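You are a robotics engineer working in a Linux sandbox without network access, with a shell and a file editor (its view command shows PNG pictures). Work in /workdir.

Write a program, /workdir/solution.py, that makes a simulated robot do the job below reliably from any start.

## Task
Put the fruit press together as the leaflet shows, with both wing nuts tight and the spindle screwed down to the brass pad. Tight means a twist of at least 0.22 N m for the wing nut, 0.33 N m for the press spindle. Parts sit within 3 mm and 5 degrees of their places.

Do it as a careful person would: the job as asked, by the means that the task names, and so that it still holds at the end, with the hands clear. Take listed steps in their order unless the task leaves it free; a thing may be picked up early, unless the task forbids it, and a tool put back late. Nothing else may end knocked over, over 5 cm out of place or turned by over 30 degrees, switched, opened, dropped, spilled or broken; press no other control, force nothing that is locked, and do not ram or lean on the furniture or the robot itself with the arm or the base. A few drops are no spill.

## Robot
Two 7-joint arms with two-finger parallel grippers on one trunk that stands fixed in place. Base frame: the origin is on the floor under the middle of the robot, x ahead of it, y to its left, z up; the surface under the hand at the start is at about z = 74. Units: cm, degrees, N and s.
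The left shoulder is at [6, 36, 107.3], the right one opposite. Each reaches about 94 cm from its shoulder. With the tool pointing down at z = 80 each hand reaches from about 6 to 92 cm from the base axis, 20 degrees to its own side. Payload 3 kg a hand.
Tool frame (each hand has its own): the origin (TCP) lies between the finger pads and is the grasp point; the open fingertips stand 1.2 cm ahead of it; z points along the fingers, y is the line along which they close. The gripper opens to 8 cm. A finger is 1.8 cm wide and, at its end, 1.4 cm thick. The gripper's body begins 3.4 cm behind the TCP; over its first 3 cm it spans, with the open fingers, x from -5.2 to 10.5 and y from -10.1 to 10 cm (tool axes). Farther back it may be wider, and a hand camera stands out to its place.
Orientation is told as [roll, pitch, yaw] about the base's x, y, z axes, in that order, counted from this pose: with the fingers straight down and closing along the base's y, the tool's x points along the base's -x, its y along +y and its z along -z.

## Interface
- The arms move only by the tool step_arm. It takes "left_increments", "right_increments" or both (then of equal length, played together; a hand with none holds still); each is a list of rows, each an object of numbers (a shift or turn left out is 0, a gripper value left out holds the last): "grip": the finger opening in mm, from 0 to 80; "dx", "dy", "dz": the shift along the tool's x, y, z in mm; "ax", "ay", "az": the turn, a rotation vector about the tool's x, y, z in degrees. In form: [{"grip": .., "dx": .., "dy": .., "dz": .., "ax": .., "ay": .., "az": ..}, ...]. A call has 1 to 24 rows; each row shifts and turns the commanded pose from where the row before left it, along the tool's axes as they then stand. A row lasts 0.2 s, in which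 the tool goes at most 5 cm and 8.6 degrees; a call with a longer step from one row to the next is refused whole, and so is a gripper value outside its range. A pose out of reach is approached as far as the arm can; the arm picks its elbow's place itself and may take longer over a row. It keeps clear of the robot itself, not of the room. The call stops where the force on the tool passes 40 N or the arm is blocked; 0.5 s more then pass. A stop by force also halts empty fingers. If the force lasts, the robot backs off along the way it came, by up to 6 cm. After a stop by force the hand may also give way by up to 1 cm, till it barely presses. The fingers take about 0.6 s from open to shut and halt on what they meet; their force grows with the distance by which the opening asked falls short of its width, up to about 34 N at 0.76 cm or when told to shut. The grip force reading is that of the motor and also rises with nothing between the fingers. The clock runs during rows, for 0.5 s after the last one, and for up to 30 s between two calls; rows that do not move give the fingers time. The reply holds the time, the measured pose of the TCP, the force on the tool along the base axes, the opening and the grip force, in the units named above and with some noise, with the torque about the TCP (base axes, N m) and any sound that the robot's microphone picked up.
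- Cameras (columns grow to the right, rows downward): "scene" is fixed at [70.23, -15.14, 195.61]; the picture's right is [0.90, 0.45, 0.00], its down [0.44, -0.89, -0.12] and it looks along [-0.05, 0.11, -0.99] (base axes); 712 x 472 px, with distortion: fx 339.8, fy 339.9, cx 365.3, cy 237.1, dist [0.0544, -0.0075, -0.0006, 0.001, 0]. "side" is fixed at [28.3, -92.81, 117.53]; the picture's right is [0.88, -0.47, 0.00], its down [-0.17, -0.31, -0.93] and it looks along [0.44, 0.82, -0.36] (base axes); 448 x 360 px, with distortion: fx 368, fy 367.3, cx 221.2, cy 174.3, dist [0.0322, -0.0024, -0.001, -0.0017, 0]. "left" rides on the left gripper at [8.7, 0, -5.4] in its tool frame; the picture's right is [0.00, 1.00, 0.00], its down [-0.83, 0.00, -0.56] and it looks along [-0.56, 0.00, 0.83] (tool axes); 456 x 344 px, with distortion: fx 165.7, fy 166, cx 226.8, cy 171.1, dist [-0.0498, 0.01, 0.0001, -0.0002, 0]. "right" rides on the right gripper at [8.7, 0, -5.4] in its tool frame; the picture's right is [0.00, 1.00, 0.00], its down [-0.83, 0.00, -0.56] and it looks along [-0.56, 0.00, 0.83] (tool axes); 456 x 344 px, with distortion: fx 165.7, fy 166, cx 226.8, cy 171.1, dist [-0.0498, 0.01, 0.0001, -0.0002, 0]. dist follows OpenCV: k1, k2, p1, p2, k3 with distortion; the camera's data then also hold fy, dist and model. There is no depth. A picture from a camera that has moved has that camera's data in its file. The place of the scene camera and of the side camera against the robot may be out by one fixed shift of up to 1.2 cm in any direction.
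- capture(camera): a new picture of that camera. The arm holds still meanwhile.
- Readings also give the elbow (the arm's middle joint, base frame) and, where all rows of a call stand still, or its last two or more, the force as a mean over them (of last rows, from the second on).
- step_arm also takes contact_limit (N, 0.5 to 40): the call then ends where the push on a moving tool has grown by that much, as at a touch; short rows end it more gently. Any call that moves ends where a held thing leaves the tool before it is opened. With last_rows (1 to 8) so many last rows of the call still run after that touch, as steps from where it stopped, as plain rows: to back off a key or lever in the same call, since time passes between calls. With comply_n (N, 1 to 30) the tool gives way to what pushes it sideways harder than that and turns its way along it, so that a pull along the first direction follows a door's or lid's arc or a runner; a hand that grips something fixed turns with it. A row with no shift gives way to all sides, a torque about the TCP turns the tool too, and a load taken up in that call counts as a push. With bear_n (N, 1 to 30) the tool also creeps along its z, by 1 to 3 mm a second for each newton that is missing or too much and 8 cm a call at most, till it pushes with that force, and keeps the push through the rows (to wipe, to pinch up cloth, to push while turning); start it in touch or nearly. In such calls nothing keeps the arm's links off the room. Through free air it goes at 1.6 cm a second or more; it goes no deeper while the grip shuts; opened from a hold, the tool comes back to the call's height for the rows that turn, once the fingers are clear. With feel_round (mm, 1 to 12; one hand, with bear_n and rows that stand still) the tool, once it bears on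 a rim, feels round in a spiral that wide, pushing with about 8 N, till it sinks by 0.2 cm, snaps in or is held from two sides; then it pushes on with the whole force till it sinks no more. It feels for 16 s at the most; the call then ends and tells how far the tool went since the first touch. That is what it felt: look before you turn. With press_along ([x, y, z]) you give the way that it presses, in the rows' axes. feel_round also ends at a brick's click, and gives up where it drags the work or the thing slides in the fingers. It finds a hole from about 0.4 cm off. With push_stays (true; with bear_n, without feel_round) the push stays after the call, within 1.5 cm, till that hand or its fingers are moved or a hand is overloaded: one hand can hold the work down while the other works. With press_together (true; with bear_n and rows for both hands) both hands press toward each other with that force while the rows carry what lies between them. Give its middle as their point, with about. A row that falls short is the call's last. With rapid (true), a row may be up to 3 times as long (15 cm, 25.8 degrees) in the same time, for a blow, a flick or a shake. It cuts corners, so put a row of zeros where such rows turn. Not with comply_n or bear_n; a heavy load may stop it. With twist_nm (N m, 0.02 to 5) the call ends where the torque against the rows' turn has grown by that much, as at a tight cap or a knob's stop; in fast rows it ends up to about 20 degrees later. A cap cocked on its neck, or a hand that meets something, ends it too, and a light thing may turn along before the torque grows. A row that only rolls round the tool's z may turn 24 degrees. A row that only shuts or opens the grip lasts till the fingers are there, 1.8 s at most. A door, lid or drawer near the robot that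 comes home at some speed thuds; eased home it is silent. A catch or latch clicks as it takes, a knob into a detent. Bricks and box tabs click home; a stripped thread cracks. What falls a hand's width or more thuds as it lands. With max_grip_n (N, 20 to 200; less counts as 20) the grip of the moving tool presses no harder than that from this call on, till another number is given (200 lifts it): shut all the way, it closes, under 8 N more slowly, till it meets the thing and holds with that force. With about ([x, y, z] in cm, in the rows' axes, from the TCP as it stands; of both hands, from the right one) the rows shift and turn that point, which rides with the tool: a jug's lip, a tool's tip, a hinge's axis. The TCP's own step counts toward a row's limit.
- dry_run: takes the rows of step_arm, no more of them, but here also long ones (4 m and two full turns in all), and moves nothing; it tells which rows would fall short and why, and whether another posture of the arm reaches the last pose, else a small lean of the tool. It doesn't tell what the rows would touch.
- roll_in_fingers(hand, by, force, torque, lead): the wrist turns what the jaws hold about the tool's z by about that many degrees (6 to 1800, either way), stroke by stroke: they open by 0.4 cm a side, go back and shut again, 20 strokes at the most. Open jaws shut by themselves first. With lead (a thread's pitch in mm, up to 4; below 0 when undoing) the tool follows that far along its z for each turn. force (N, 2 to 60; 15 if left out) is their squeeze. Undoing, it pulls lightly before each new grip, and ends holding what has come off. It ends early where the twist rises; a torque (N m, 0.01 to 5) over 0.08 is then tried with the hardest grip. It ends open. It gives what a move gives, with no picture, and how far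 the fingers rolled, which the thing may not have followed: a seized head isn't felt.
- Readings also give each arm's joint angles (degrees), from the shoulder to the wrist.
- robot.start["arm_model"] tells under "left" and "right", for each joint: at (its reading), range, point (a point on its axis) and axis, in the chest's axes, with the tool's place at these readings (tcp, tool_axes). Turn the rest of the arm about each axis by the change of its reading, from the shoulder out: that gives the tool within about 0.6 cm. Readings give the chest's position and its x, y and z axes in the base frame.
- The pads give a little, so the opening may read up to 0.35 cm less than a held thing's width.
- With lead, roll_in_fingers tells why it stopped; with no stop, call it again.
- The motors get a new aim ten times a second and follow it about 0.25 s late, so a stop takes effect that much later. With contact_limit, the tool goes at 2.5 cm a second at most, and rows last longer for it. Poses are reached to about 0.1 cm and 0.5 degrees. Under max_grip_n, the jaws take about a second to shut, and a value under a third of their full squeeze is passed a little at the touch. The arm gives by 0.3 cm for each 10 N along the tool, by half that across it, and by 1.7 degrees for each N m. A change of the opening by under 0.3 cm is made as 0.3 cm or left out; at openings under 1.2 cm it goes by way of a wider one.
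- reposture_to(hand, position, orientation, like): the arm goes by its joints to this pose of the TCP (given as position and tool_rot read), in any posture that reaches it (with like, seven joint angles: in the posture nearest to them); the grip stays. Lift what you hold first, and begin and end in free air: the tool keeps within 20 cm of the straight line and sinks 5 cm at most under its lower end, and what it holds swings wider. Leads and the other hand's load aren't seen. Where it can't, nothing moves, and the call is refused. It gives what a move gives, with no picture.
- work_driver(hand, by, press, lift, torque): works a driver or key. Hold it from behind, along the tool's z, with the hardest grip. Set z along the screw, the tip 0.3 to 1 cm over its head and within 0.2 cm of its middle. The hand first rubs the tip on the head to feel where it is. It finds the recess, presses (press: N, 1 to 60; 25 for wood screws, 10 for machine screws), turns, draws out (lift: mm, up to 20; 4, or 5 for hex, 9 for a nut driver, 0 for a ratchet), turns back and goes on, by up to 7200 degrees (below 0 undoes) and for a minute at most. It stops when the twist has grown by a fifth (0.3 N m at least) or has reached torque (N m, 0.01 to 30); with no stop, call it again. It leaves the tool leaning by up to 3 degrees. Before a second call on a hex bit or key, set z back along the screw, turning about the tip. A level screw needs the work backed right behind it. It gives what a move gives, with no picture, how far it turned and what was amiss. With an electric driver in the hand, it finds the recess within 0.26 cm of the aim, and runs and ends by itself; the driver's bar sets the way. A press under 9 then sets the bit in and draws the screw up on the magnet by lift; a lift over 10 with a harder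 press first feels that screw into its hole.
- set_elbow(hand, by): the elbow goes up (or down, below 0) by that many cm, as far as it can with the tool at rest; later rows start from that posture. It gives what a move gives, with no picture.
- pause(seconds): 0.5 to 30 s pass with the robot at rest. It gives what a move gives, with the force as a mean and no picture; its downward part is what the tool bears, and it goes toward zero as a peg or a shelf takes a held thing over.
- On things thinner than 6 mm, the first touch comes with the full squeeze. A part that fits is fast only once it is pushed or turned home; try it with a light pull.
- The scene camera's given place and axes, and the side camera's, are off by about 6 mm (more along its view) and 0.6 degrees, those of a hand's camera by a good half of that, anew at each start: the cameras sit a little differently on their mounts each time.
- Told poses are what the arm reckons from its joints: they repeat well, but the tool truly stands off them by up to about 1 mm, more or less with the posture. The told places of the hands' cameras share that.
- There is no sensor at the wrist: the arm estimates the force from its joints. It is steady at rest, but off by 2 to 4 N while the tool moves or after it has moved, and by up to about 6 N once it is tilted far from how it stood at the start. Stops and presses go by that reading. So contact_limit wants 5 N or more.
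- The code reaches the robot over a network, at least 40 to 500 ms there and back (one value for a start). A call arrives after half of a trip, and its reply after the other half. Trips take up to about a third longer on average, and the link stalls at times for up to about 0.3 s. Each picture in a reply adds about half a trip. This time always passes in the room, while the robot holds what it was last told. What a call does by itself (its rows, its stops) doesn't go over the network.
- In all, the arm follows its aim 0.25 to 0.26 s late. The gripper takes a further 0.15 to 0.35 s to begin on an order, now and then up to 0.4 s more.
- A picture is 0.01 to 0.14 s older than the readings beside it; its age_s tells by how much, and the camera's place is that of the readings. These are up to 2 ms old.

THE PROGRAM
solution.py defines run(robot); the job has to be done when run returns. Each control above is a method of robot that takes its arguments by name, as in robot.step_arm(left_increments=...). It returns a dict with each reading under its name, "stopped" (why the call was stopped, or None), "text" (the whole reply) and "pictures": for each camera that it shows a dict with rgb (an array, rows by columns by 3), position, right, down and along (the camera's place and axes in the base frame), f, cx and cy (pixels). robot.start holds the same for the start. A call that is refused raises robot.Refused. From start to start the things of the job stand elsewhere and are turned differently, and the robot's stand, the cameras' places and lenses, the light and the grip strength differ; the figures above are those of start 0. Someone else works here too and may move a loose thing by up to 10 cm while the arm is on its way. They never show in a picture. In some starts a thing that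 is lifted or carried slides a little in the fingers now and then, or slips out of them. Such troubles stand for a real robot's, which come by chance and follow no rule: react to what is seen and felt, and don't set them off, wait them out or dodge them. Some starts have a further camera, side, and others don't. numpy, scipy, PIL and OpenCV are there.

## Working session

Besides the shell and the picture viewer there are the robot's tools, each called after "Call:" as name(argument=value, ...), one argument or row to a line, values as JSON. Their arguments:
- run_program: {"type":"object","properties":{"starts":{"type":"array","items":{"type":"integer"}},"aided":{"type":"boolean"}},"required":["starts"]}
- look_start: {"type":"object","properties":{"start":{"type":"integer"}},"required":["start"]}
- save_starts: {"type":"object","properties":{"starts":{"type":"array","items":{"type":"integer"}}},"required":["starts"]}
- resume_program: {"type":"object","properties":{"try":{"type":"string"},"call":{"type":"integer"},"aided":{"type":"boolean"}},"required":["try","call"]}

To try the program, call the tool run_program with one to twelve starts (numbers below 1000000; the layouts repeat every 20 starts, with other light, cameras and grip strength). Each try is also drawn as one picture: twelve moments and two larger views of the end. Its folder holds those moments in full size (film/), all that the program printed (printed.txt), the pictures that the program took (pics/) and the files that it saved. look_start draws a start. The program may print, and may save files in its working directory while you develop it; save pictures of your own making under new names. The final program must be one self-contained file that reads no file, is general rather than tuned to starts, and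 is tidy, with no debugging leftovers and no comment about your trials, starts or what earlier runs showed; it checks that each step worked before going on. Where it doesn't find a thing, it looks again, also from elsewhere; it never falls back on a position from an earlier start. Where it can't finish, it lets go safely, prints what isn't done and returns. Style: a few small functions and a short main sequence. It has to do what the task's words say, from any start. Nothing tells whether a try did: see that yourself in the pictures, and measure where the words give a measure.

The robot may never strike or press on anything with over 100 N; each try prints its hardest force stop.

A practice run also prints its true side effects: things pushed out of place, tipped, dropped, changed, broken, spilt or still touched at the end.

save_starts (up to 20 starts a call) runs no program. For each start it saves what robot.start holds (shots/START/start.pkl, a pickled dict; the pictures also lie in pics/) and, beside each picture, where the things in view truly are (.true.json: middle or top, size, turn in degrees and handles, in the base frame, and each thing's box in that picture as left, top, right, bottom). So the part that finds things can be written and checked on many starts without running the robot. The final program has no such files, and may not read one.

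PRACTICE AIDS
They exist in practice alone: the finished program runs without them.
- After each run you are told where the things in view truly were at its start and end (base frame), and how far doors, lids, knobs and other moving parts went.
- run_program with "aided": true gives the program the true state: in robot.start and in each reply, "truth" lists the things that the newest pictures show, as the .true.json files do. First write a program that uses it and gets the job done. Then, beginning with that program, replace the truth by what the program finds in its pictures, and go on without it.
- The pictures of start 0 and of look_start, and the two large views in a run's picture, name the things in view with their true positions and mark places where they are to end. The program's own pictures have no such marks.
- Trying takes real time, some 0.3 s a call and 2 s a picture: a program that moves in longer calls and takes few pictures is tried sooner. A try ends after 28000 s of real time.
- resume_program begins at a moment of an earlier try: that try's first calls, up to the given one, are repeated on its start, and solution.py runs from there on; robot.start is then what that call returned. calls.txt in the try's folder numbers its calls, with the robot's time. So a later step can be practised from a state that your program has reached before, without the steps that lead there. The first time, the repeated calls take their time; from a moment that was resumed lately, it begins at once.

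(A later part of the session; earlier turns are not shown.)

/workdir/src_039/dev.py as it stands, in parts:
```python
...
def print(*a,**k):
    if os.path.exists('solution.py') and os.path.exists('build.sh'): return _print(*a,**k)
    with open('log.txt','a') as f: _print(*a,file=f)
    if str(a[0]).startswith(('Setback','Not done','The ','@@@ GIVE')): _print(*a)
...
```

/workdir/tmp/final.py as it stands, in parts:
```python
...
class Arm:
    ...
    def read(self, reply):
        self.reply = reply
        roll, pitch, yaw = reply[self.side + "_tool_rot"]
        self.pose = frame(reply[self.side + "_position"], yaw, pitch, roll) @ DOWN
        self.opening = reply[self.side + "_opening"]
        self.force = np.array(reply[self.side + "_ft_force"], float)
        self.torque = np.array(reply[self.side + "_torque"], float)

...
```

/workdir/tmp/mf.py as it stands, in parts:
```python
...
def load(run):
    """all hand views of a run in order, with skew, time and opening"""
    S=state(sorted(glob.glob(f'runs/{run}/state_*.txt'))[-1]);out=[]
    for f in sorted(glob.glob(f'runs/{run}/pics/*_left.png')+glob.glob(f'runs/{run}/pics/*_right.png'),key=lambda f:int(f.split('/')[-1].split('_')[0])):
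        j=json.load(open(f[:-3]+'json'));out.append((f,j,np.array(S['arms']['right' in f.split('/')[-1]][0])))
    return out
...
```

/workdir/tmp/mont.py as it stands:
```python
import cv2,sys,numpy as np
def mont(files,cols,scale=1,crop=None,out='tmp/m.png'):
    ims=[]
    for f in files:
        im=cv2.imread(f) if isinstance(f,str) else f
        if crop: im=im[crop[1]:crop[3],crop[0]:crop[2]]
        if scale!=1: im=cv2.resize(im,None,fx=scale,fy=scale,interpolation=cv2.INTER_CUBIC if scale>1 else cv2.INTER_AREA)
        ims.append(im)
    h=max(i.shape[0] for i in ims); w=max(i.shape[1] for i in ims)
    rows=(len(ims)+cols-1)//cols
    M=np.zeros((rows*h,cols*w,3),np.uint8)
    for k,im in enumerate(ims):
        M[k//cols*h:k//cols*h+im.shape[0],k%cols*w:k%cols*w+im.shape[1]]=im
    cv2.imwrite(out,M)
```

```bash
cd /workdir && ls runs/039_start211 | head -30; ls shots | head -50; cat src/dev.py; sed -n '/seat_ring/,/seat_stave/p' runs/039_start207/log.txt | cut -c1-170 | grep -v "slid?.*False" | head -90
```

```text
calls.txt
film
film.png
log.txt
pics
printed.txt
s000_rod.jpg
s001_rod.jpg
s002_up.jpg
s003_up.jpg
s004_up.jpg
s005_up.jpg
s006_up.jpg
s007_up.jpg
s008_up.jpg
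s009_up.jpg
s010_setback.jpg
s011_search.jpg
s012_search.jpg
s013_up.jpg
s014_up.jpg
s015_stands.jpg
s016_up.jpg
s017_up.jpg
s018_stands.jpg
s019_up.jpg
s020_up.jpg
s021_stands.jpg
s022_up.jpg
s023_up.jpg
0
1
10
11
12
13
14
15
16
17
18
19
2
3
4
5
6
7
8
9


# ---- development helpers
import pickle, time, os
np.set_printoptions(precision=2, suppress=True, linewidth=200)
_print=print
def print(*a,**k):
    if os.path.exists('solution.py') and os.path.exists('build.sh'): return _print(*a,**k)
    with open('log.txt','a') as f: _print(*a,file=f)
    if str(a[0]).startswith(('Setback','Not done','The ','@@@ GIVE')): _print(*a)
def six(T): return np.r_[T[:3,3],Rotation.from_matrix(T[:3,:3]).as_euler('xyz',degrees=True)]
def show(A,t=''):
    r=A.reply
    print(t,'t=%.1f'%r['clock'],six(A.pose@DOWN),'F',A.force,'T',A.torque,'open',A.opening,r[A.side+'_finger_force'],(r['stopped'] or '')[:60],
          {k:v for k,v in r.items() if not k.startswith(('left','right','chest')) and k not in('text','pictures','clock','stopped','truth') and not k.startswith('stopped')} or '')
def overlay(view,items,scale=3,crop=True,others=()):
    im=cv2.resize(np.clip(255*(view.rgb/255)**.75,0,255).astype(np.uint8)[:,:,::-1],None,fx=scale,fy=scale,interpolation=cv2.INTER_CUBIC);al=[]
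    for shape,pose in items:
        e=shape.edges(carry(inv(pose),view.camera[:3,3]));P=carry(pose,e[:,:3]);P=P[view.shows(P,others)]
        uv=view.pixels(P);al.append(uv)
        for u,v in (uv+.5)*scale-.5: cv2.circle(im,(int(round(u)),int(round(v))),1,(0,255,0),-1)
    uv=np.vstack(al) if al else []
    if crop and len(uv):
        a=np.clip(uv.min(0)-14,0,None).astype(int)*scale;b=(uv.max(0)+14).astype(int)*scale;im=im[a[1]:b[1],a[0]:b[0]]
    return im
def save(name,view,items,**k): cv2.imwrite(name+'.png',overlay(view,items,**k))
def lit(T): return 'np.array(%s)'%np.round(T,6).tolist()
SHOT=itertools.count()
def snapshot(view,items,tag):
    n=next(SHOT);cv2.imwrite('s%03d_%s.jpg'%(n,tag),overlay(view,items,scale=2,crop=False));print('    [s%03d]'%n)
def state_of(B):
    ix=lambda t:B.things.index(t) if t else None
    L=lambda m:None if m is None else np.asarray(m).tolist()
    return dict(things=[(ix(t.base),L(t.local)) for t in B.things],extra=[(float(t.height),t.depth,t.sure,t.askew,[(ix(b),L(s),d) for b,s,d in t.seats]) for t in B.things],
            arms=[(L(a.skew),ix(a.load),L(a.held),a.busy,a.calibrated) for a in B.arms],top=L(B.top))
def dump(B):
    t=max(B.left.reply['clock'],B.right.reply['clock']);open('state_%05.0f.txt'%(t*10),'w').write('STATE='+repr(state_of(B))+'\n');print('=== state at',t)
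def restore(B,S=None):
    S=S or STATE
    if S.get('top') and np.ndim(S['top'])==3 or not S.get('top'):
        S=dict(S);sw=lambda L:L[:7]+[L[8],L[7]]+L[9:];ix={7:8,8:7}
        S['things']=[(ix.get(b,b),l) for b,l in sw(S['things'])];S['extra']=[(*e[:4],[(ix.get(b,b),s,d) for b,s,d in e[4]]) if len(e)>3 else e for e in sw(S['extra'])]
        S['arms']=[(s,ix.get(l,l),*r) for s,l,*r in S['arms']];S['top']=ConvexHull(np.array(S['top'])[:,0]).equations.tolist() if S.get('top') else None
    for t,(b,l) in zip(B.things,S['things']): t.base,t.local=None if b is None else B.things[b],None if l is None else np.array(l)
    for t,e in zip(B.things,S['extra']):
        t.height,t.depth,t.sure=e[:3]
        if len(e)>3: t.askew,t.seats=e[3],[(B.things[b],np.array(s),d) for b,s,d in e[4]]
    for a,(s,l,h,b,*c) in zip(B.arms,S['arms']): a.skew,a.load,a.held,a.busy,a.calibrated=np.array(s),None if l is None else B.things[l],None if h is None else np.array(h),b,(c or [True])[0]
    B.top=np.array(S['top']) if S.get('top') else None
SEARCH=itertools.count()
def keep_search(B,thing,views,at,score,pose):
    n=next(SEARCH);truth=views[-1].arm.reply.get('truth')
    pickle.dump(dict(state=state_of(B),thing=B.things.index(thing),views=[v.raw for v in views],at=at,truth=truth,pose=pose),open('search_%02d.pkl'%n,'wb'))
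    if pose is None: return print('  search',n,'nothing')
    print('  search',n,round(score,2),six(pose@shift(*thing.shape.middle)))
    snapshot(views[-2],[(thing.shape,pose)],'search')
def verify_dev(B,arm,thing):
    view=arm.look();snapshot(view,[(thing.shape,thing.pose)],'screwed')
##### seat_ring
=== state at 110.7
spot pan [57.16  6.32 74.    0.    0.    0.  ] 0.93
  sight pan [-0.01  0.02  0.02  0.    0.   -1.03] 0.82
  elbow 7.3 18.5 22.8 [7.4, 18.5, 22.8]
  elbow 7.4 18.5 22.8 [7.4, 18.5, 22.8]
  elbow 21.8 31.9 27.0 [31.2, 29.8, 15.7]
  rods [ 0.02 -0.14 -0.17  0.    0.    0.85] 0.75
    [s000]
    [s001]
choose ring 0.58 [60.65 42.58 75.63  0.    0.    0.94] [  61.52    2.69   78.5     0.      0.   -125.83]
  sight ring [-0.1   0.01  0.02  0.    0.   -0.07] 0.96
  sight ring [ 0.22  0.1  -0.13  0.    0.   -3.78] 0.04
    [s002]
Setback with the ring: the ring is not where it was.
    [s003]
##### seat_ring
=== state at 148.4
spot ring [57.   42.06 74.    0.    0.   25.  ] 0.84
spot ring [56.67 41.72 74.    0.    0.   25.  ] 0.9
  sight ring [ 0.33 -0.02  0.19  0.    0.   -0.69] 0.97
spot pan [56.87  6.29 74.    0.    0.    0.  ] 0.92
  sight pan [-0.01  0.03  0.04  0.    0.   -0.86] 0.79
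  rods [ 0.02 -0.14 -0.18  0.    0.    0.91] 0.7
    [s004]
    [s005]
choose ring 0.57 [57.58 47.97 75.69  0.    0.   -5.69] [  61.52    2.69   78.5     0.      0.   -125.78]
  sight ring [-0.11 -0.01 -0.04  0.    0.   -0.17] 0.96
  sight ring [ 0.02 -0.01 -0.    0.    0.   -0.02] 0.96
  shut t=191.3 [57.49 47.93 75.62  0.1  -0.1  -5.8 ] F [0.9 0.4 2.4] T [0.05 0.27 0.05] open 2.2 26.0  
  held [ 0.01  0.02  0.02 -0.   -0.02  0.84] 0.98
  sight pan [ 0.13  0.13  0.07  0.    0.   -0.72] 0.75
    [s006]
  held [ 0.02 -0.01 -0.01 -0.05 -0.    0.02] 0.97
  sight pan [ 0.15  0.14  0.07  0.    0.   -0.84] 0.71
    [s007]
  miss [-0.05  0.01  0.03 -0.1  -0.08 -0.16]
  lowered, 12.71 left t=208.4 [  61.52    2.77   91.18    0.     -0.2  -125.  ] F [ 1.1 -2.2 -0.7] T [ 0.14 -0.08  0.09] open 2.2 26.4  
  held [-0.05  0.02 -0.02 -0.01  0.01  0.  ] 0.99
  sight pan [ 0.12  0.12  0.1   0.    0.   -0.81] 0.74
    [s008]
  miss [-0.06 -0.    0.05 -0.08 -0.07 -0.16]
  held [ 0.06  0.04  0.04 -0.13  0.01 -0.04] 0.25
  slid? [ 0.08 -0.02  0.03  0.07 -5.74 -0.18] 0.95 True
  lowered, 11.61 left t=214.6 [  61.57    2.8    90.09    0.     -0.3  -125.2 ] F [ 0.1 -0.4  0.7] T [-0.01 -0.05 -0.07] open 2.2 26.1  
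  held [ 0.    0.02 -0.01 -0.21 -1.05  0.22] 0.98
  sight pan [ 0.1   0.04 -0.08  0.    0.   -0.81] 0.73
    [s009]
  miss [ 0.02 -0.   -0.05 -0.29 -1.09 -0.25]
  held [-0.01 -0.02 -0.02 -0.03 -0.11 -0.12] 0.98
  sight pan [ 0.1   0.06 -0.07  0.    0.   -0.73] 0.72
    [s010]
  miss [ 0.02 -0.01  0.02 -0.08 -0.19 -0.2 ]
  held [ 0.08  0.04  0.05 -0.08 -0.21  0.05] 0.35
  slid? [ 0.02 -0.01  0.04  0.32 -4.82  0.61] 0.98 True
  lowered, 11.45 left t=225.9 [  61.44    2.73   89.95    0.2     6.9  -124.9 ] F [ 0.2 -1.2 -1.1] T [-0.01  0.    0.09] open 2.2 26.0  
  held [-0.01  0.02 -0.02 -0.04  0.2   0.04] 0.98
  sight pan [ 0.14  0.03 -0.07  0.    0.   -0.48] 0.74
    [s011]
  miss [-0.03 -0.03  0.02  0.29  0.27  0.1 ]
  STOP t=234.9 [  61.45    2.63   90.93    0.1    11.3  -124.5 ] F [-0.2  0.  -2.5] T [-0.09 -0.19 -0.17] open 2.2 25.7 stopped in row 4 (left hand): the force on the too
  lowered, 12.47 left t=234.9 [  61.45    2.63   90.93    0.1    11.3  -124.5 ] F [-0.2  0.  -2.5] T [-0.09 -0.19 -0.17] open 2.2 25.7 stopped in row 4 (left hand): the f
  held [-0.04 -0.02  0.02  0.04  0.26  0.08] 0.98
  sight pan [ 0.11  0.03 -0.09  0.    0.   -0.53] 0.72
    [s012]
  miss [ 0.14 -0.07 -0.07  0.12  0.08  0.24]
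  held [ 0.    0.04 -0.    0.02  0.02 -0.  ] 0.98
  sight pan [ 0.11  0.02 -0.08  0.    0.   -0.55] 0.74
    [s013]
  miss [ 0.07 -0.07 -0.03  0.12  0.11  0.24]
  held [-0.01  0.01  0.04 -0.13  0.05  0.01] 0.32
  slid? [ 0.03 -0.03  0.01 -0.01 -6.    0.06] 0.98 True
  lowered, 11.49 left t=245.0 [  61.5     2.87   89.99    0.2    11.1  -124.5 ] F [-0.2 -0.8  0.6] T [-0.16 -0.05 -0.01] open 2.24 26.3  
  held [-0.04 -0.01 -0.   -0.16 -0.44  0.15] 0.98
  sight pan [ 0.14  0.05 -0.07  0.    0.   -0.32] 0.81
    [s014]
  miss [-0.01  0.02  0.05  0.09 -0.14 -0.05]
  STOP t=252.4 [  61.57    2.74   90.54    0.2    17.4  -124.2 ] F [-0.3  0.1 -2. ] T [ 0.09 -0.19 -0.11] open 2.24 25.9 stopped in row 5 (left hand): the force on the to
  lowered, 12.03 left t=252.4 [  61.57    2.74   90.54    0.2    17.4  -124.2 ] F [-0.3  0.1 -2. ] T [ 0.09 -0.19 -0.11] open 2.24 25.9 stopped in row 5 (left hand): the 
  held [-0.    0.08  0.04 -0.05 -0.47 -0.13] 0.35
  slid? [ 0.03  0.06 -0.02 -0.19 -4.39  0.17] 0.96 True
  sight pan [ 0.14  0.01 -0.06  0.    0.   -0.22] 0.78
    [s015]
  miss [ 0.04  0.05 -0.05 -1.51 -3.81 -0.16]
  held [-0.   -0.04  0.06 -0.01 -0.36 -0.16] 0.98
  sight pan [ 0.19  0.01 -0.08  0.    0.   -0.01] 0.82
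    [s016]
  miss [ 0.11  0.01  0.03  0.02 -0.28  0.42]
  held [-0.   -0.01 -0.09  0.1   0.4   0.27] 0.36
  slid? [-0.03 -0.   -0.08  0.58  4.09  0.46] 0.97 True
```

```bash
cd /workdir && cat src/b_view.py && sed -n 1,260p src/d_bench.py
```

```text
# ---------------------------------------------------------------- pictures

MOUNT = np.array([[0, -0.8273, -0.5618, 8.65], [1, 0, 0, 0], [0, -0.5618, 0.8273, -5.35], [0, 0, 0, 1.0]])


class View:
    """One picture, with the camera that took it."""

    def __init__(self, picture, arm=None):
        self.arm, self.told = arm, np.eye(4)
        self.raw = picture, arm and (arm.pose.copy(), arm.opening, arm.side)  # dev
        axes = np.array([picture[key] for key in ("right", "down", "along")], float).T
        self.told[:3, :3], self.told[:3, 3] = Rotation.from_matrix(axes).as_matrix(), picture["position"]
        self.focal = np.array([picture["f"], picture.get("fy", picture["f"])])
        self.centre = np.array([picture["cx"], picture["cy"]])
        self.dist = np.array(picture.get("dist", np.zeros(5)), float)
        self.rgb = np.asarray(picture["rgb"], np.float32)
        self.soft = cv2.GaussianBlur(self.rgb, (0, 0), 0.5)
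        self.light = cv2.GaussianBlur((self.rgb / 255) ** 2.2, (0, 0), 0.5)
        self.hand = arm.pose.copy() if arm else None
        self.jaws = fingers(arm.opening) if arm else None

    @property
    def camera(self):
        return self.told @ self.arm.skew if self.arm else self.told

    def pixels(self, points, camera=None):
        seen = carry(inv(self.camera if camera is None else camera), points)
        x, y = (seen[:, :2] / np.maximum(seen[:, 2:], 0.5)).T
        r, (k1, k2, p1, p2, k3) = np.minimum(x * x + y * y, 4.0), self.dist
        gain = 1 + r * (k1 + r * (k2 + r * k3))
        bent = np.c_[x * gain + 2 * p1 * x * y + p2 * (r + 2 * x * x), y * gain + p1 * (r + 2 * y * y) + 2 * p2 * x * y]
        return bent * self.focal + self.centre

    def shows(self, points, others=()):
        """Which points lie in the picture, behind neither the hand nor the other (shape, pose) pairs."""
        eye, pixels = self.camera[:3, 3], self.pixels(points)
        shown = ((pixels > 4) & (pixels < np.array(self.rgb.shape[1::-1]) - 5)).all(1)
        shown &= carry(inv(self.camera), points)[:, 2] > 1
        if self.arm:
            way = carry(inv(self.hand), points) - carry(inv(self.hand), eye)
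            shown &= way[:, 2] > -0.36 * way[:, 0]
            others = [*others, (self.jaws, self.hand)]
        for shape, pose in others:
            shown &= ~shape.hides(carry(inv(pose), points), carry(inv(pose), eye), 0.15)
        return shown

    def profiles(self, image, pixels, normals, steps):
        side = np.c_[-normals[:, 1], normals[:, 0]]
        spots = (pixels[:, None, None] + steps[:, None, None] * normals[:, None, None]
                 + np.array([-0.8, 0, 0.8])[:, None] * side[:, None, None])
        return np.stack([map_coordinates(image[..., k], [spots[..., 1], spots[..., 0]], order=1, mode="nearest").mean(2)
                         for k in range(3)], -1)

    def snap(self, pixels, normals, dark, reach):
        """How far along its normal each point's nearest clear edge lies, and how strong it is."""
        steps = np.arange(-reach - 1.25, reach + 1.3, 0.25)
        profile = self.profiles(self.soft, pixels, normals, steps)
        change = profile[:, 6:] - profile[:, :-6]
        bright = (profile[:, 6:] + profile[:, :-6]).mean(2) / 2
        slope = np.where(dark[:, None], change.sum(2) / np.sqrt(3), norm(change, axis=2)) * np.sqrt(100 / (bright + 20))
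        peak = (slope[:, 1:-1] >= slope[:, :-2]) & (slope[:, 1:-1] >= slope[:, 2:])
        score = np.where(peak, slope[:, 1:-1] * np.exp(-0.5 * (steps[4:-4] / reach) ** 2), 0)
        found = steps[4:-4][score.argmax(1)]
        steps = np.arange(-1.75, 1.8, 0.25)
        profile = self.profiles(self.light, pixels + found[:, None] * normals, normals, steps)
        slope = (np.diff(profile, axis=1) * (profile[:, -4] - profile[:, 3])[:, None]).sum(2)
        slope = np.maximum(slope - 0.3 * slope.max(1, keepdims=True), 0) + 1e-12
        return found + slope @ (steps[1:] - 0.125) / slope.sum(1), score.max(1)

    def match(self, shape, pose, reach, others):
        """The shape's visible edge points, their normals in the picture, and where and how clearly they show."""
        edges = shape.edges(carry(inv(pose), self.camera[:3, 3]))
        edges = edges[self.shows(carry(pose, edges[:, :3]), others)]
        pixels = self.pixels(carry(pose, edges[:, :3]))
        along = self.pixels(carry(pose, edges[:, :3] + 0.01 * edges[:, 3:6])) - pixels
        normals = np.c_[-along[:, 1], along[:, 0]] / norm(along, axis=1)[:, None]
        found, strength = self.snap(pixels, normals, edges[:, 6] > 0, reach)
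        weight = np.clip((strength - 6) / 20, 0, 1) * np.where(edges[:, 6] > 0, 1.5, 1.0)
        return edges[:, :3], normals, pixels + found[:, None] * normals, weight


def solve(misfit, weight, start, spread, tolerance):
    """Robust Gauss-Newton steps, with the unknowns drawn toward zero within their spread."""
    x, free = start.copy(), np.flatnonzero(spread)
    error = misfit(x)
    slope = np.stack([(misfit(x + 1e-3 * np.eye(len(x))[k]) - error) / 1e-3 for k in free], 1)
    for widen in (3, 2, 1, 1, 1):
        now = error + slope @ (x - start)[free]
        trust = weight / (1 + (now / (tolerance * widen)) ** 2) / (2.5 * tolerance) ** 2
        stiffness = slope.T * trust @ slope + np.diag(spread[free] ** -2.0)
        x[free] -= np.linalg.solve(stiffness, slope.T @ (trust * now) + x[free] / spread[free] ** 2)
    return x


STANDING = (1.5, 1.5, 0.04, 0, 0, 10)
SKEW = (0.4, 0.4, 0.4, 0.5, 0.5, 0.5)


def fit(shape, guess, views, spread=STANDING, reach=5, others=(), calibrate=False, pivot=None):
    """The pose at which the shape's edges meet those in the views, and the share of them that does.
    The spread counts in the axes of the pivot. With calibrate, the camera's error on its mount is found as well."""
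    arm, x = views[0].arm, np.zeros(12)
    pivot = guess if pivot is None else pivot
    rest = inv(pivot) @ guess
    spread = np.r_[spread, np.multiply(SKEW, calibrate)].astype(float)
    if calibrate:
        x[6:] = offset(np.eye(4), arm.skew)
    for radius in [*np.geomspace(reach, 1.5, 2 + int(reach / 1.3)), 1.5]:
        matches = [view.match(shape, pivot @ nudge(x) @ rest, radius, others) for view in views]
        weight = np.concatenate([match[3] for match in matches])
        if (weight > 0).sum() < 8:
            return guess, 0.0

        def misfit(x):
            pose, skew = pivot @ nudge(x) @ rest, nudge(x[6:])
            cameras = [view.told @ skew if calibrate else view.camera for view in views]
            return np.concatenate([((view.pixels(carry(pose, points), camera) - found) * normals).sum(1)
                                   for view, camera, (points, normals, found, _) in zip(views, cameras, matches)])

        x = solve(misfit, weight, x, spread, max(0.25, radius / 5))
        if calibrate:
            arm.skew = nudge(x[6:])
    return pivot @ nudge(x) @ rest, np.mean((abs(misfit(x)) < 0.8) & (weight > 0.1))


def best(results):
    """Of several poses with their scores, the best."""
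    return max(results, key=lambda result: result[1], default=(None, 0))


def outdoes(shape, pose, rival, view, others):
    """Whether a picture bears out a pose far better than a rival, at those edges where the two differ."""
    def share(pose, rival):
        points, normals, found, weight = view.match(shape, pose, 1.5, others)
        pixels = view.pixels(carry(pose, points))
        own = abs(((view.pixels(carry(rival, points)) - pixels) * normals).sum(1)) > 1.3
        shown = (abs(((found - pixels) * normals).sum(1)) < 0.8) & (weight > 0.1)
        return (shown[own].sum() + 1) / (own.sum() + 2)

    return share(pose, rival) > share(rival, pose) + 0.5


# ---------------------------------------------------------------- the bench and what is on it

class Thing:
    """A thing's shape and looks, and where it is: on the table, on another thing (its base) or, when askew, anyhow."""

    def __init__(self, name, shape, tone, period=0, twin=np.eye(4)):
        self.name, self.shape, self.tone, self.period, self.twin = name, shape, tone, period, twin
        self.marks, self.rests = MARKS.get(name), [LYING, np.eye(4)] if shape is SPINDLE else [np.eye(4)]
        self.base, self.local, self.height, self.depth = None, None, TABLE, 0
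        self.sure, self.askew, self.seats = False, False, []

    @property
    def pose(self):
        return self.base.pose @ self.local if self.base else self.local

    @property
    def middle(self):
        return carry(self.pose, self.shape.middle)

    @property
    def rest(self):
        return self.rests[0] if self.local is None else self.rest_like(self.pose)

    def rest_like(self, pose):
        """Of its ways of resting on the table, the one nearest to a pose."""
        return min(self.rests, key=lambda rest: abs(lean(rest) - lean(pose)))

    def spotted(self, plan, handicap):
        """Its best pose in a plan, and the score. Its edges tell in which way it rests."""
        yaws = {"leaflet": range(-30, 31, 3), "pan": [0]}.get(self.name, range(0, self.period or 1, 5))
        if self.shape is not SPINDLE:
            return next(plan.peaks(self.marks, yaws, handicap, 1))
        found = []
        for rest, marks in zip(self.rests, (LYING_MARKS, self.marks)):
            for place, score in plan.peaks(marks, yaws, handicap, 4):
                views = plan.views if score > 0.4 else []
                supports = sorted(fit(self.shape, place @ rest, [view], reach=4, pivot=place)[1] for view in views)
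                print("   rest", six(place), round(score, 2), np.array(supports[-3:]))  # dev
                found.append(((place @ rest, score), score + sum(supports[-2:] + 2 * supports[-1:]) / 2))
        return best(found)[0]

    def guesses(self, pose):
        """Poses round about one that colours alone have given."""
        doubt, rest = {"pan": (4,), "nut": (10, 20, 30, 45), "spindle": (5,)}.get(self.name, ()), self.rest_like(pose)
        return [shift(x, y) @ pose @ inv(rest) @ frame(yaw=yaw) @ rest
                for x, y in ((0, 0), (0.6, 0), (-0.6, 0), (0, 0.6), (0, -0.6)) for yaw in (0, *doubt, *np.negative(doubt))]

    def put(self, pose, base=None):
        self.base, self.local = base, inv(base.pose) @ pose if base else pose

    def attach(self, base, seat, depth):
        self.base, self.local, self.height, self.depth, self.askew = base, seat, base.height + seat[2, 3], depth, False

    def lay(self, pose, askew=False):
        self.base, self.local, self.height, self.depth, self.askew = None, pose, pose[2, 3], 3 * askew, askew

    def lose(self, spot):
        self.lay(shift(*spot, TABLE) @ self.rest, askew=True)

    def loosen(self):
        """From now on it may or may not be in the seat that it had."""
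        self.seats = [(self.base, self.local, self.depth)] if self.base else []
        if self.base:
            self.lay(self.pose, askew=True)

    def settle(self, pose):
        """Takes a pose for one of the seats that the thing may be in, or for its rest on the table, if it is near enough."""
        rest = self.rest_like(pose)
        pose = min((pose, pose @ self.twin), key=lambda pose: lean(pose @ inv(rest)))
        for base, seat, depth in self.seats:
            local, wobbly = inv(base.pose) @ pose, self.shape in (STAVE, SPINDLE)
            if lean(local) < (7 if wobbly else 4) and apart(local, seat) < 0.5:
                return self.attach(base, shift(*(seat - local)[:3, 3]) @ local if wobbly else seat, depth)
        self.seats = []
        resting = pose @ inv(rest)
        if lean(resting) < (8 if self.shape in (SPINDLE, NUT, PAD) else 4) and abs(resting[2, 3] - TABLE) < 0.4:
            return self.lay(up(level(resting), TABLE - resting[2, 3]) @ rest)
        return self.lay(unrolled(pose) if self.shape is PAD else pose, askew=True)


def gaps(bodies, obstacles, limit=1.5):
    """The gaps under the limit between any of the bodies and any of the obstacles."""
    found = [limit]
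    for (a, a_pose), (b, b_pose) in itertools.product(bodies, obstacles):
        gap = limit
        for shape, points in ((a, carry(inv(a_pose) @ b_pose, b.skin)), (b, carry(inv(b_pose) @ a_pose, a.skin))):
            near = points[((points > shape.low - limit) & (points < shape.high + limit)).all(1)]
            if not len(near):
                break
            gap = min(gap, shape.distance(near).min())
        found.append(gap)
    return np.array(found)


class Bench:
    def __init__(self, robot):
        self.arms = self.left, self.right = Arm(robot, "left"), Arm(robot, "right")
        self.scene = View(robot.start["pictures"].get("scene") or robot.capture(camera="scene")["pictures"]["scene"])
        self.pan, self.ring = Thing("pan", PAN, "red", 180), Thing("ring", RING, "dark", 180)
        self.rack, self.block = Thing("rack", RACK, "pale", 180), Thing("block", BLOCK, "pale", 90)
        self.hoop, self.bar = Thing("hoop", HOOP, "red"), Thing("bar", BAR, "red", 180, twin=frame((0, 0, 1.6), roll=180))
        self.ram, self.pad = Thing("ram", RAM, "oak"), Thing("pad", PAD, "brass", twin=frame((0, 0, 1.52), roll=180))
        self.spindle = Thing("spindle", SPINDLE, "dark", 360, twin=frame(yaw=180))
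        self.nuts = [Thing("nut", NUT, "steel", 180) for _ in RODS]
        self.staves = [Thing("stave", STAVE, "oak", 180, twin=frame((0, 0, 10), roll=180)) for _ in SLOTS]
        self.leaflet, self.top, self.failed_grasps = Thing("leaflet", LEAFLET, "tinted"), None, []
        self.things = [self.pan, self.ring, self.rack, self.hoop, self.bar, self.ram, self.pad, self.block, self.spindle,
                       self.leaflet, *self.nuts, *self.staves]

    def others(self, *but):
        return [(thing.shape, thing.pose) for thing in self.things if thing.local is not None and thing not in but]

    def near(self, pose, *but):
        return [(shape, place) for shape, place in self.others(*but) if apart(place, pose) < 24 and shape is not LEAFLET]

    def inside(self, spots):
        """How far spots lie within the stretch of the table that the parts stood on."""
        return -(spots[..., :2] @ self.top[:, :2].T + self.top[:, 2]).max(-1)

    def outline_top(self):
        parts = [carry(pose, shape.skin)[:, :2] for shape, pose in self.others(self.leaflet, *self.nuts)]
        self.top = ConvexHull(np.vstack(parts)).equations

    def nearer(self, thing):
        return self.left if thing.local is not None and thing.middle[1] > 0 else self.right

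    # -------- moving about

    def headroom(self, arm, poses, margin):
        """How far these poses have to be raised for the hand and its load to pass over everything."""
        tops = np.full((160, 240), TABLE, np.float32)

        def cells(points):
            return tuple(np.clip(points[:, :2] + (0, 120), 0, (159, 239)).astype(int).T)

        for shape, pose in self.others(arm.load):
            points = carry(pose, shape.skin)
            np.maximum.at(tops, cells(points), points[:, 2])
        tops = cv2.dilate(tops, np.ones((5, 5)))
        body = [PALM.skin, fingers(arm.opening).skin] + ([carry(arm.held, arm.load.shape.skin)] if arm.load else [])
        points = np.vstack([carry(pose, np.vstack(body)) for pose in poses]
                           + [carry(arm.forearm(pose), FOREARM.skin) for pose in poses])
        return max(0.0, (tops[cells(points)] + margin - points[:, 2]).max())

    def route(self, arm, start, end):
        low = min(start[2, 3], end[2, 3])
        ends = [up(pose, low - pose[2, 3]) for pose in (start, end)]
        height = low + self.headroom(arm, [ends[0], *arm.path(*ends, pace=2.5)], 1.5)
        return [arm.within_reach(up(pose, height - pose[2, 3]), 0.3) if height > pose[2, 3] else pose for pose in (start, end)]

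    def call(self, arm):
        """Takes the other arm out of the way."""
        other = self.right if arm is self.left else self.left
        if other.busy:
            self.park(other)
        arm.busy = True

    def cross(self, arm, end, grip=None):
        """Goes up, and over everything to above a pose."""
        self.call(arm)
        arm.raise_elbow()
        arm.go(*self.route(arm, arm.aim, end), grip=grip, pace=3 if arm.load else 4.5)
        arm.raise_elbow()

    def travel(self, arm, end, grip=None):
        self.cross(arm, end, grip)
        if apart(arm.aim, end) > 0.2:
            arm.go(end, pace=2.5)

    def park(self, arm):
        home = tool((34, 46 * arm.sign, TABLE + 31))
        arm.busy = False
        arm.raise_elbow()
        arm.go(*self.route(arm, arm.aim, home), home)
        arm.raise_elbow()

    def view(self, arm, at, distance, yaw, pitch):
        """Takes a picture of a point; the yaw counts outward from the way that the arm reaches."""
        target = frame(at, arm.azimuth(shift(*at)))
        hand = tool((0, 0, 0), yaw * arm.sign, pitch)
        hand = shift(*-carry(hand @ MOUNT, (0, 0, distance))) @ hand
        tilted = [target @ frame(pitch=-tilt) @ hand for tilt in range(0, 46, 3)]
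        pose = next((pose for pose in tilted if arm.stretch(pose) < -2.5), tilted[-1])
        with contextlib.suppress(OutOfReach):
            self.travel(arm, arm.within_reach(up(pose, self.headroom(arm, [pose], 2.0))))
        return arm.look()

    def views(self, arm, at, *stations):
        return [self.view(arm, at, *station) for station in stations]

    # -------- finding things

    def overview(self, arm, wander=0):
        """Pictures of the arm's half of the table, from high above."""
        views = []
        for x, y, pitch in ((52, 44, 20), (72, 42, 12), (70, 12, 12), (52, 12, 20)):
            self.travel(arm, arm.within_reach(tool((x + wander, arm.sign * y + wander, TABLE + 31), 0, pitch)), grip=8)
            views.append(arm.look())
        return views

    def handicap(self, thing, plan, avoid=()):
        """For each cell of a plan, what speaks against the thing being there: other things, and lying far out."""
        close = [self.block] if thing is self.spindle else self.riders(thing)
        covered = [carry(pose, shape.skin) for shape, pose in self.others(thing, *close)]
        if thing is not self.leaflet and self.leaflet.local is not None:
            covered.append(carry(self.leaflet.pose, np.mgrid[-1:40, -28:28, :1].reshape(3, -1).T))
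        gap = cKDTree(np.vstack([np.zeros((1, 3)), *covered, *avoid])[:, :2]).query(plan.cells, distance_upper_bound=2)[0]
        return 9 * (gap < 1.2) + (0 if self.top is None else 0.025 * np.clip(-8 - self.inside(plan.cells), 0, 15))

    def spot(self, thing, plan, avoid=(), least=0.5):
        """Sets a thing's place from a plan. Tells whether it was found."""
        pose, score = thing.spotted(plan, self.handicap(thing, plan, avoid))
        print("spot", thing.name, six(pose), round(score, 2))  # dev
        least /= 2 if thing is self.pan and self.ring.base else 1
        if score > least:
            if thing.local is not None and thing.period < 360:
                turn = 0 if thing is self.pan else wrap(heading(pose) - heading(thing.pose), thing.period or 360)
                pose = frame(pose[:3, 3], heading(thing.pose) + turn)
            thing.put(pose)
            thing.height = pose[2, 3]
        return score > least

    def riders(self, thing):
        return [rider for other in self.things if other.base is thing for rider in (other, *self.riders(other))]

    def turn_pan(self, views):
        """Finds the way that the rods stand, which the pan's colour does not show."""
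        def clearness(pose):
            return np.concatenate([view.match(POSTS, pose, 2, ())[3] for view in views]).mean()

        rim = fit(RIM, self.pan.pose, views, (1.5, 1.5, 0.04, 0, 0, 0))[0]
        self.pan.put(max((rim @ frame(yaw=yaw) for yaw in range(-88, 92, 4)), key=clearness))

    def survey(self):
        views = []
        for wander in (0, 6, -6):
            views += self.overview(self.right, wander) + self.overview(self.left, wander)
            plan = Plan(views, (64, 0), (44, 70))
            missing = [thing.name for thing in self.things[:8] if not self.spot(thing, plan)]
            if not missing:
                break
        else:
            raise Setback("not found: " + ", ".join(missing))
        if self.spot(self.leaflet, Plan([*views, self.scene], self.pan.pose[:2, 3] + (33, 0), (26, 48)), least=0.2):
            guess = self.leaflet.pose @ frame((2, 0.8, 0), -3)
            self.leaflet.put(fit(SHEET, guess, views, (2, 2, 0.04, 0, 0, 4), 10, self.others(self.leaflet))[0])
            print("leaflet", six(self.leaflet.pose))  # dev
        self.outline_top()
        for stave, slot in zip(self.staves, SLOTS):
            stave.attach(self.rack, slot, 2.0)
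        for thing in (self.spindle, *self.nuts):
            self.spot(thing, plan)
        self.turn_pan(views)
        for thing in (self.pan, self.rack):
            thing.put(fit(self.whole(thing), thing.pose, views, reach=4)[0])
        self.find(self.spindle)
        self.spindle.sure = False
        self.outline_top()
```

```bash
cd /workdir && cat tmp/sh.py; python3 - <<'E'
import json,glob
for s in (7,11,5):
    for f in sorted(glob.glob(f'shots/{s}/pics/*scene*.true.json')):
        d=json.load(open(f))
        L=d if isinstance(d,list) else d.get('things',d)
        for t in L:
            if 'pan' in str(t.get('name','')): print(s,t)
E
python3 tmp/sh.py 2 0.8 None 039_start211 0 1; cp tmp/a.png tmp/b.png;  python3 tmp/sh.py 2 0.8 None 039_start207 4 5; python3 -c "
import cv2,numpy as np
a=cv2.imread('tmp/b.png');b=cv2.imread('tmp/a.png');cv2.imwrite('tmp/a.png',np.vstack([a,b]));print(a.shape)"
```

```text
import sys,glob;sys.path.insert(0,'tmp')
from mont import *
a=sys.argv[1:];cols=int(a[0]);scale=float(a[1]);crop=eval(a[2]);fs=[]
for x in a[3:]:
    if '_' in x: run=x
    else: fs+=glob.glob(f'runs/{run}/s{int(x):03d}_*.jpg')
mont(fs,cols,scale,crop,'tmp/a.png')
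7 {'name': 'press pan', 'centre': [57.5, 6.1, 82.9], 'size': [23.8, 26.1, 17.8], 'yaw': 84.0, 'tilt': 0, 'foot_top_z': [74.0, 91.8], 'box': [349, 176, 425, 250]}
11 {'name': 'press pan', 'centre': [59.8, -4.1, 82.9], 'size': [23.8, 26.1, 17.8], 'yaw': 95.0, 'tilt': 0, 'foot_top_z': [74.0, 91.8], 'box': [346, 129, 444, 232]}
5 {'name': 'press pan', 'centre': [62.2, -5.1, 82.9], 'size': [23.8, 26.1, 17.8], 'yaw': -89.0, 'tilt': 0, 'foot_top_z': [74.0, 91.8], 'box': [334, 135, 433, 227]}
(550, 1460, 3)
```

View /workdir/tmp/a.png

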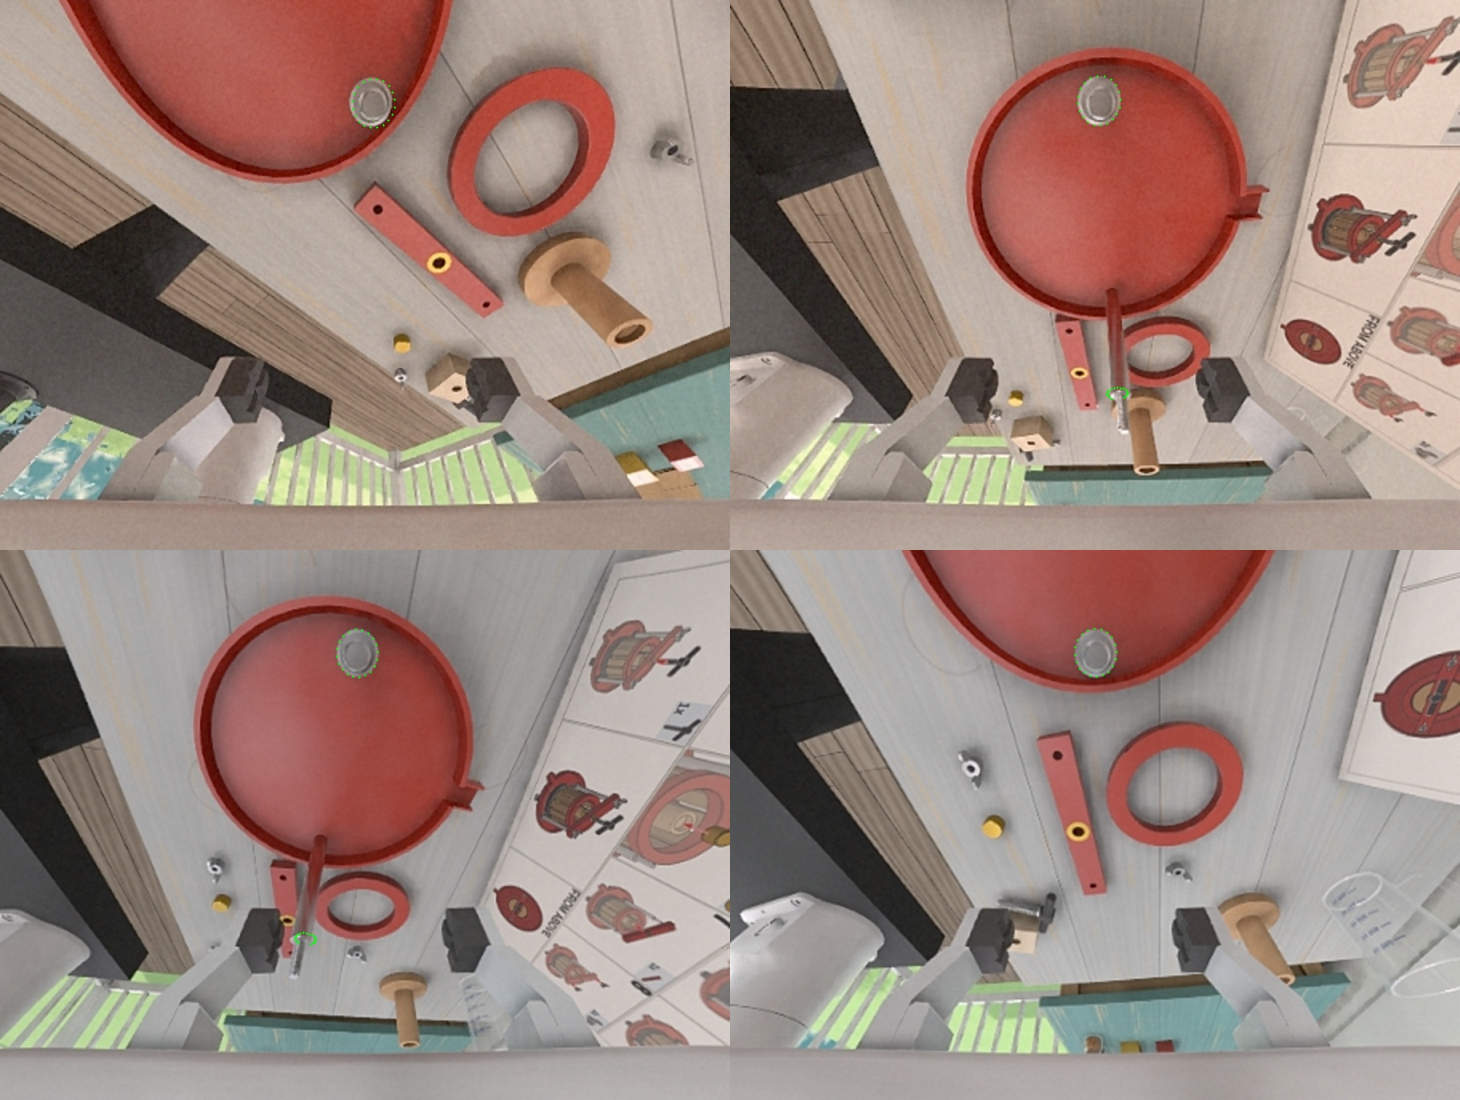

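```bash
cd /workdir && cat > tmp/ringstat.py <<'E'
import glob,re,sys
for f in sorted(glob.glob('runs/0[23]*_start*/log.txt')):
    t=open(f).read()
    if '##### seat_ring' not in t: continue
    parts=t.split('##### ')
    out=[]
    for p in parts:
        if p.startswith('seat_ring'):
            L=re.findall(r'lowered, (\S+) left',p)
            rods=re.findall(r'rods \[(.*?)\] (\S+)',p)
            pans=[[float(x) for x in m.split()] for m in re.findall(r'sight pan \[(.*?)\]',p.split('shut')[-1])] if 'shut' in p else []
            ch=re.findall(r'choose ring \S+ \[.*?\] \[(.*?)\]',p)
            if L: out.append((L,rods[-1][1] if rods else None,[ (q[0],q[1],q[5]) for q in pans[1:3]],ch[-1].split()[-1] if ch else None))
    print(f.split('/')[1],out)
E
python3 tmp/ringstat.py | cut -c1-260 | tail -60
```

```text
031_start40 [(['12.77', '-0.05'], '0.95', [(0.03, 0.04, -0.39), (0.07, 0.03, 0.43)], '-93.24')]
031_start47 [(['12.78', '0.10'], '0.86', [(0.02, -0.04, -0.22), (0.01, -0.04, -0.16)], '-125.89')]
031_start49 [(['12.61', '0.16'], '0.84', [(0.02, -0.06, 0.79), (0.01, -0.05, 1.46)], '-85.6')]
031_start51 [(['12.66', '0.05'], '0.76', [(-0.04, 0.02, -0.33), (-0.04, 0.01, 0.8)], '-115.31')]
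032_start12 [(['12.73', '0.11'], '0.84', [(-0.0, -0.03, -0.55), (0.01, -0.02, -0.66)], '-76.51')]
032_start13 [(['12.73', '0.07'], '0.79', [(-0.06, -0.02, 0.91), (-0.06, -0.05, 1.74)], '-87.38')]
032_start14 [(['12.72', '0.10'], '0.79', [(-0.01, 0.03, -0.6), (-0.04, 0.0, -0.66)], '-69.94')]
032_start15 [(['12.75', '0.01'], '0.83', [(0.01, 0.07, -0.39), (0.01, 0.07, -0.19)], '-73.05')]
033_start14 [(['12.65', '0.07'], '0.83', [(-0.02, 0.03, -0.58), (0.01, 0.03, -0.5)], '-69.97')]
033_start15 [(['12.62', '0.02'], '0.98', [(-0.01, 0.05, -0.51), (-0.0, 0.06, -0.58)], '-73.02')]
033_start17 [(['12.75', '-0.01'], '1.0', [(0.02, 0.03, -0.91), (0.02, 0.06, -0.46)], '-75.32')]
033_start19 [(['12.78', '-0.07'], '0.86', [(0.07, 0.05, -1.24), (0.04, 0.04, -2.1)], '-82.28')]
034_start112 [(['12.70', '0.14'], '0.75', [(0.06, -0.05, -0.38), (0.05, -0.04, -0.41)], '-76.73')]
034_start114 [(['12.66', '0.13'], '0.75', [(-0.04, 0.03, -1.08), (-0.04, 0.02, -0.91)], '-69.83')]
034_start115 [(['12.68', '0.08'], '0.86', [(0.04, 0.09, -0.49), (0.03, 0.09, -0.42)], '-72.87')]
034_start117 [(['12.72', '0.16'], '0.83', [(-0.01, 0.0, -0.81), (0.03, 0.05, -1.53)], '-75.43')]
035_start10 [(['12.66', '0.05'], '0.81', [(-0.01, -0.09, -0.13), (-0.01, -0.07, -0.22)], '-75.81')]
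035_start16 [(['12.73', '0.13'], '0.68', [(-0.03, 0.05, 0.2), (-0.02, 0.04, 0.17)], '-62.67')]
035_start3 [(['12.63', '0.04'], '0.81', [(0.01, -0.06, 1.66), (0.04, -0.05, 2.76)], '-95.35')]
035_start6 [(['12.67', '11.45', '0.11'], '0.62', [(-0.07, -0.14, -0.14), (-0.04, -0.14, -0.13)], '-75.57')]
036_start118 [(['12.57', '0.06'], '1.0', [(0.07, 0.01, -0.13), (0.07, 0.01, -0.07)], '-33.07')]
036_start119 [(['12.71', '0.08'], '0.83', [(-0.06, 0.03, -1.04), (-0.05, 0.05, -1.84)], '-82.34')]
036_start121 [(['12.70', '0.10'], '0.9', [(-0.01, 0.05, 0.03), (0.03, 0.04, 0.16)], '-69.22')]
036_start122 [(['12.85', '0.02'], '0.78', [(-0.05, -0.07, -0.68), (-0.04, -0.07, -0.68)], '-90.97')]
039_start200 [(['12.60', '0.10'], '0.84', [(0.01, 0.02, 0.5), (0.02, -0.02, 0.63)], '-93.25')]
039_start203 [(['12.67', '0.12'], '0.83', [(-0.04, 0.03, 0.39), (-0.04, 0.03, 0.22)], '-95.62')]
039_start204 [(['12.65', '0.03'], '0.71', [(-0.08, -0.08, -0.64), (-0.06, -0.1, -0.67)], '-94.32')]
039_start205 [(['12.63', '0.70'], '0.79', [(0.03, 0.05, -0.52), (0.04, 0.06, -0.5)], '-89.4')]
039_start207 [(['12.71', '11.61', '11.45', '12.47', '11.49', '12.03', '11.84', '12.50', '12.52', '11.45', '5.82'], '0.7', [(0.15, 0.14, -0.84), (0.12, 0.12, -0.81)], '-125.78')]
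039_start208 [(['12.71', '0.03'], '0.83', [(0.05, 0.04, -0.2), (0.03, 0.02, 0.02)], '-119.76')]
039_start209 [(['12.66', '0.01'], '0.83', [(-0.01, -0.03, 0.45), (-0.03, -0.0, 0.37)], '-70.82')]
039_start211 [(['12.68', '11.43', '11.72', '11.73', '12.22', '0.95'], '0.54', [(0.15, 0.07, 0.25), (0.12, 0.06, 0.28)], '-114.87')]
```

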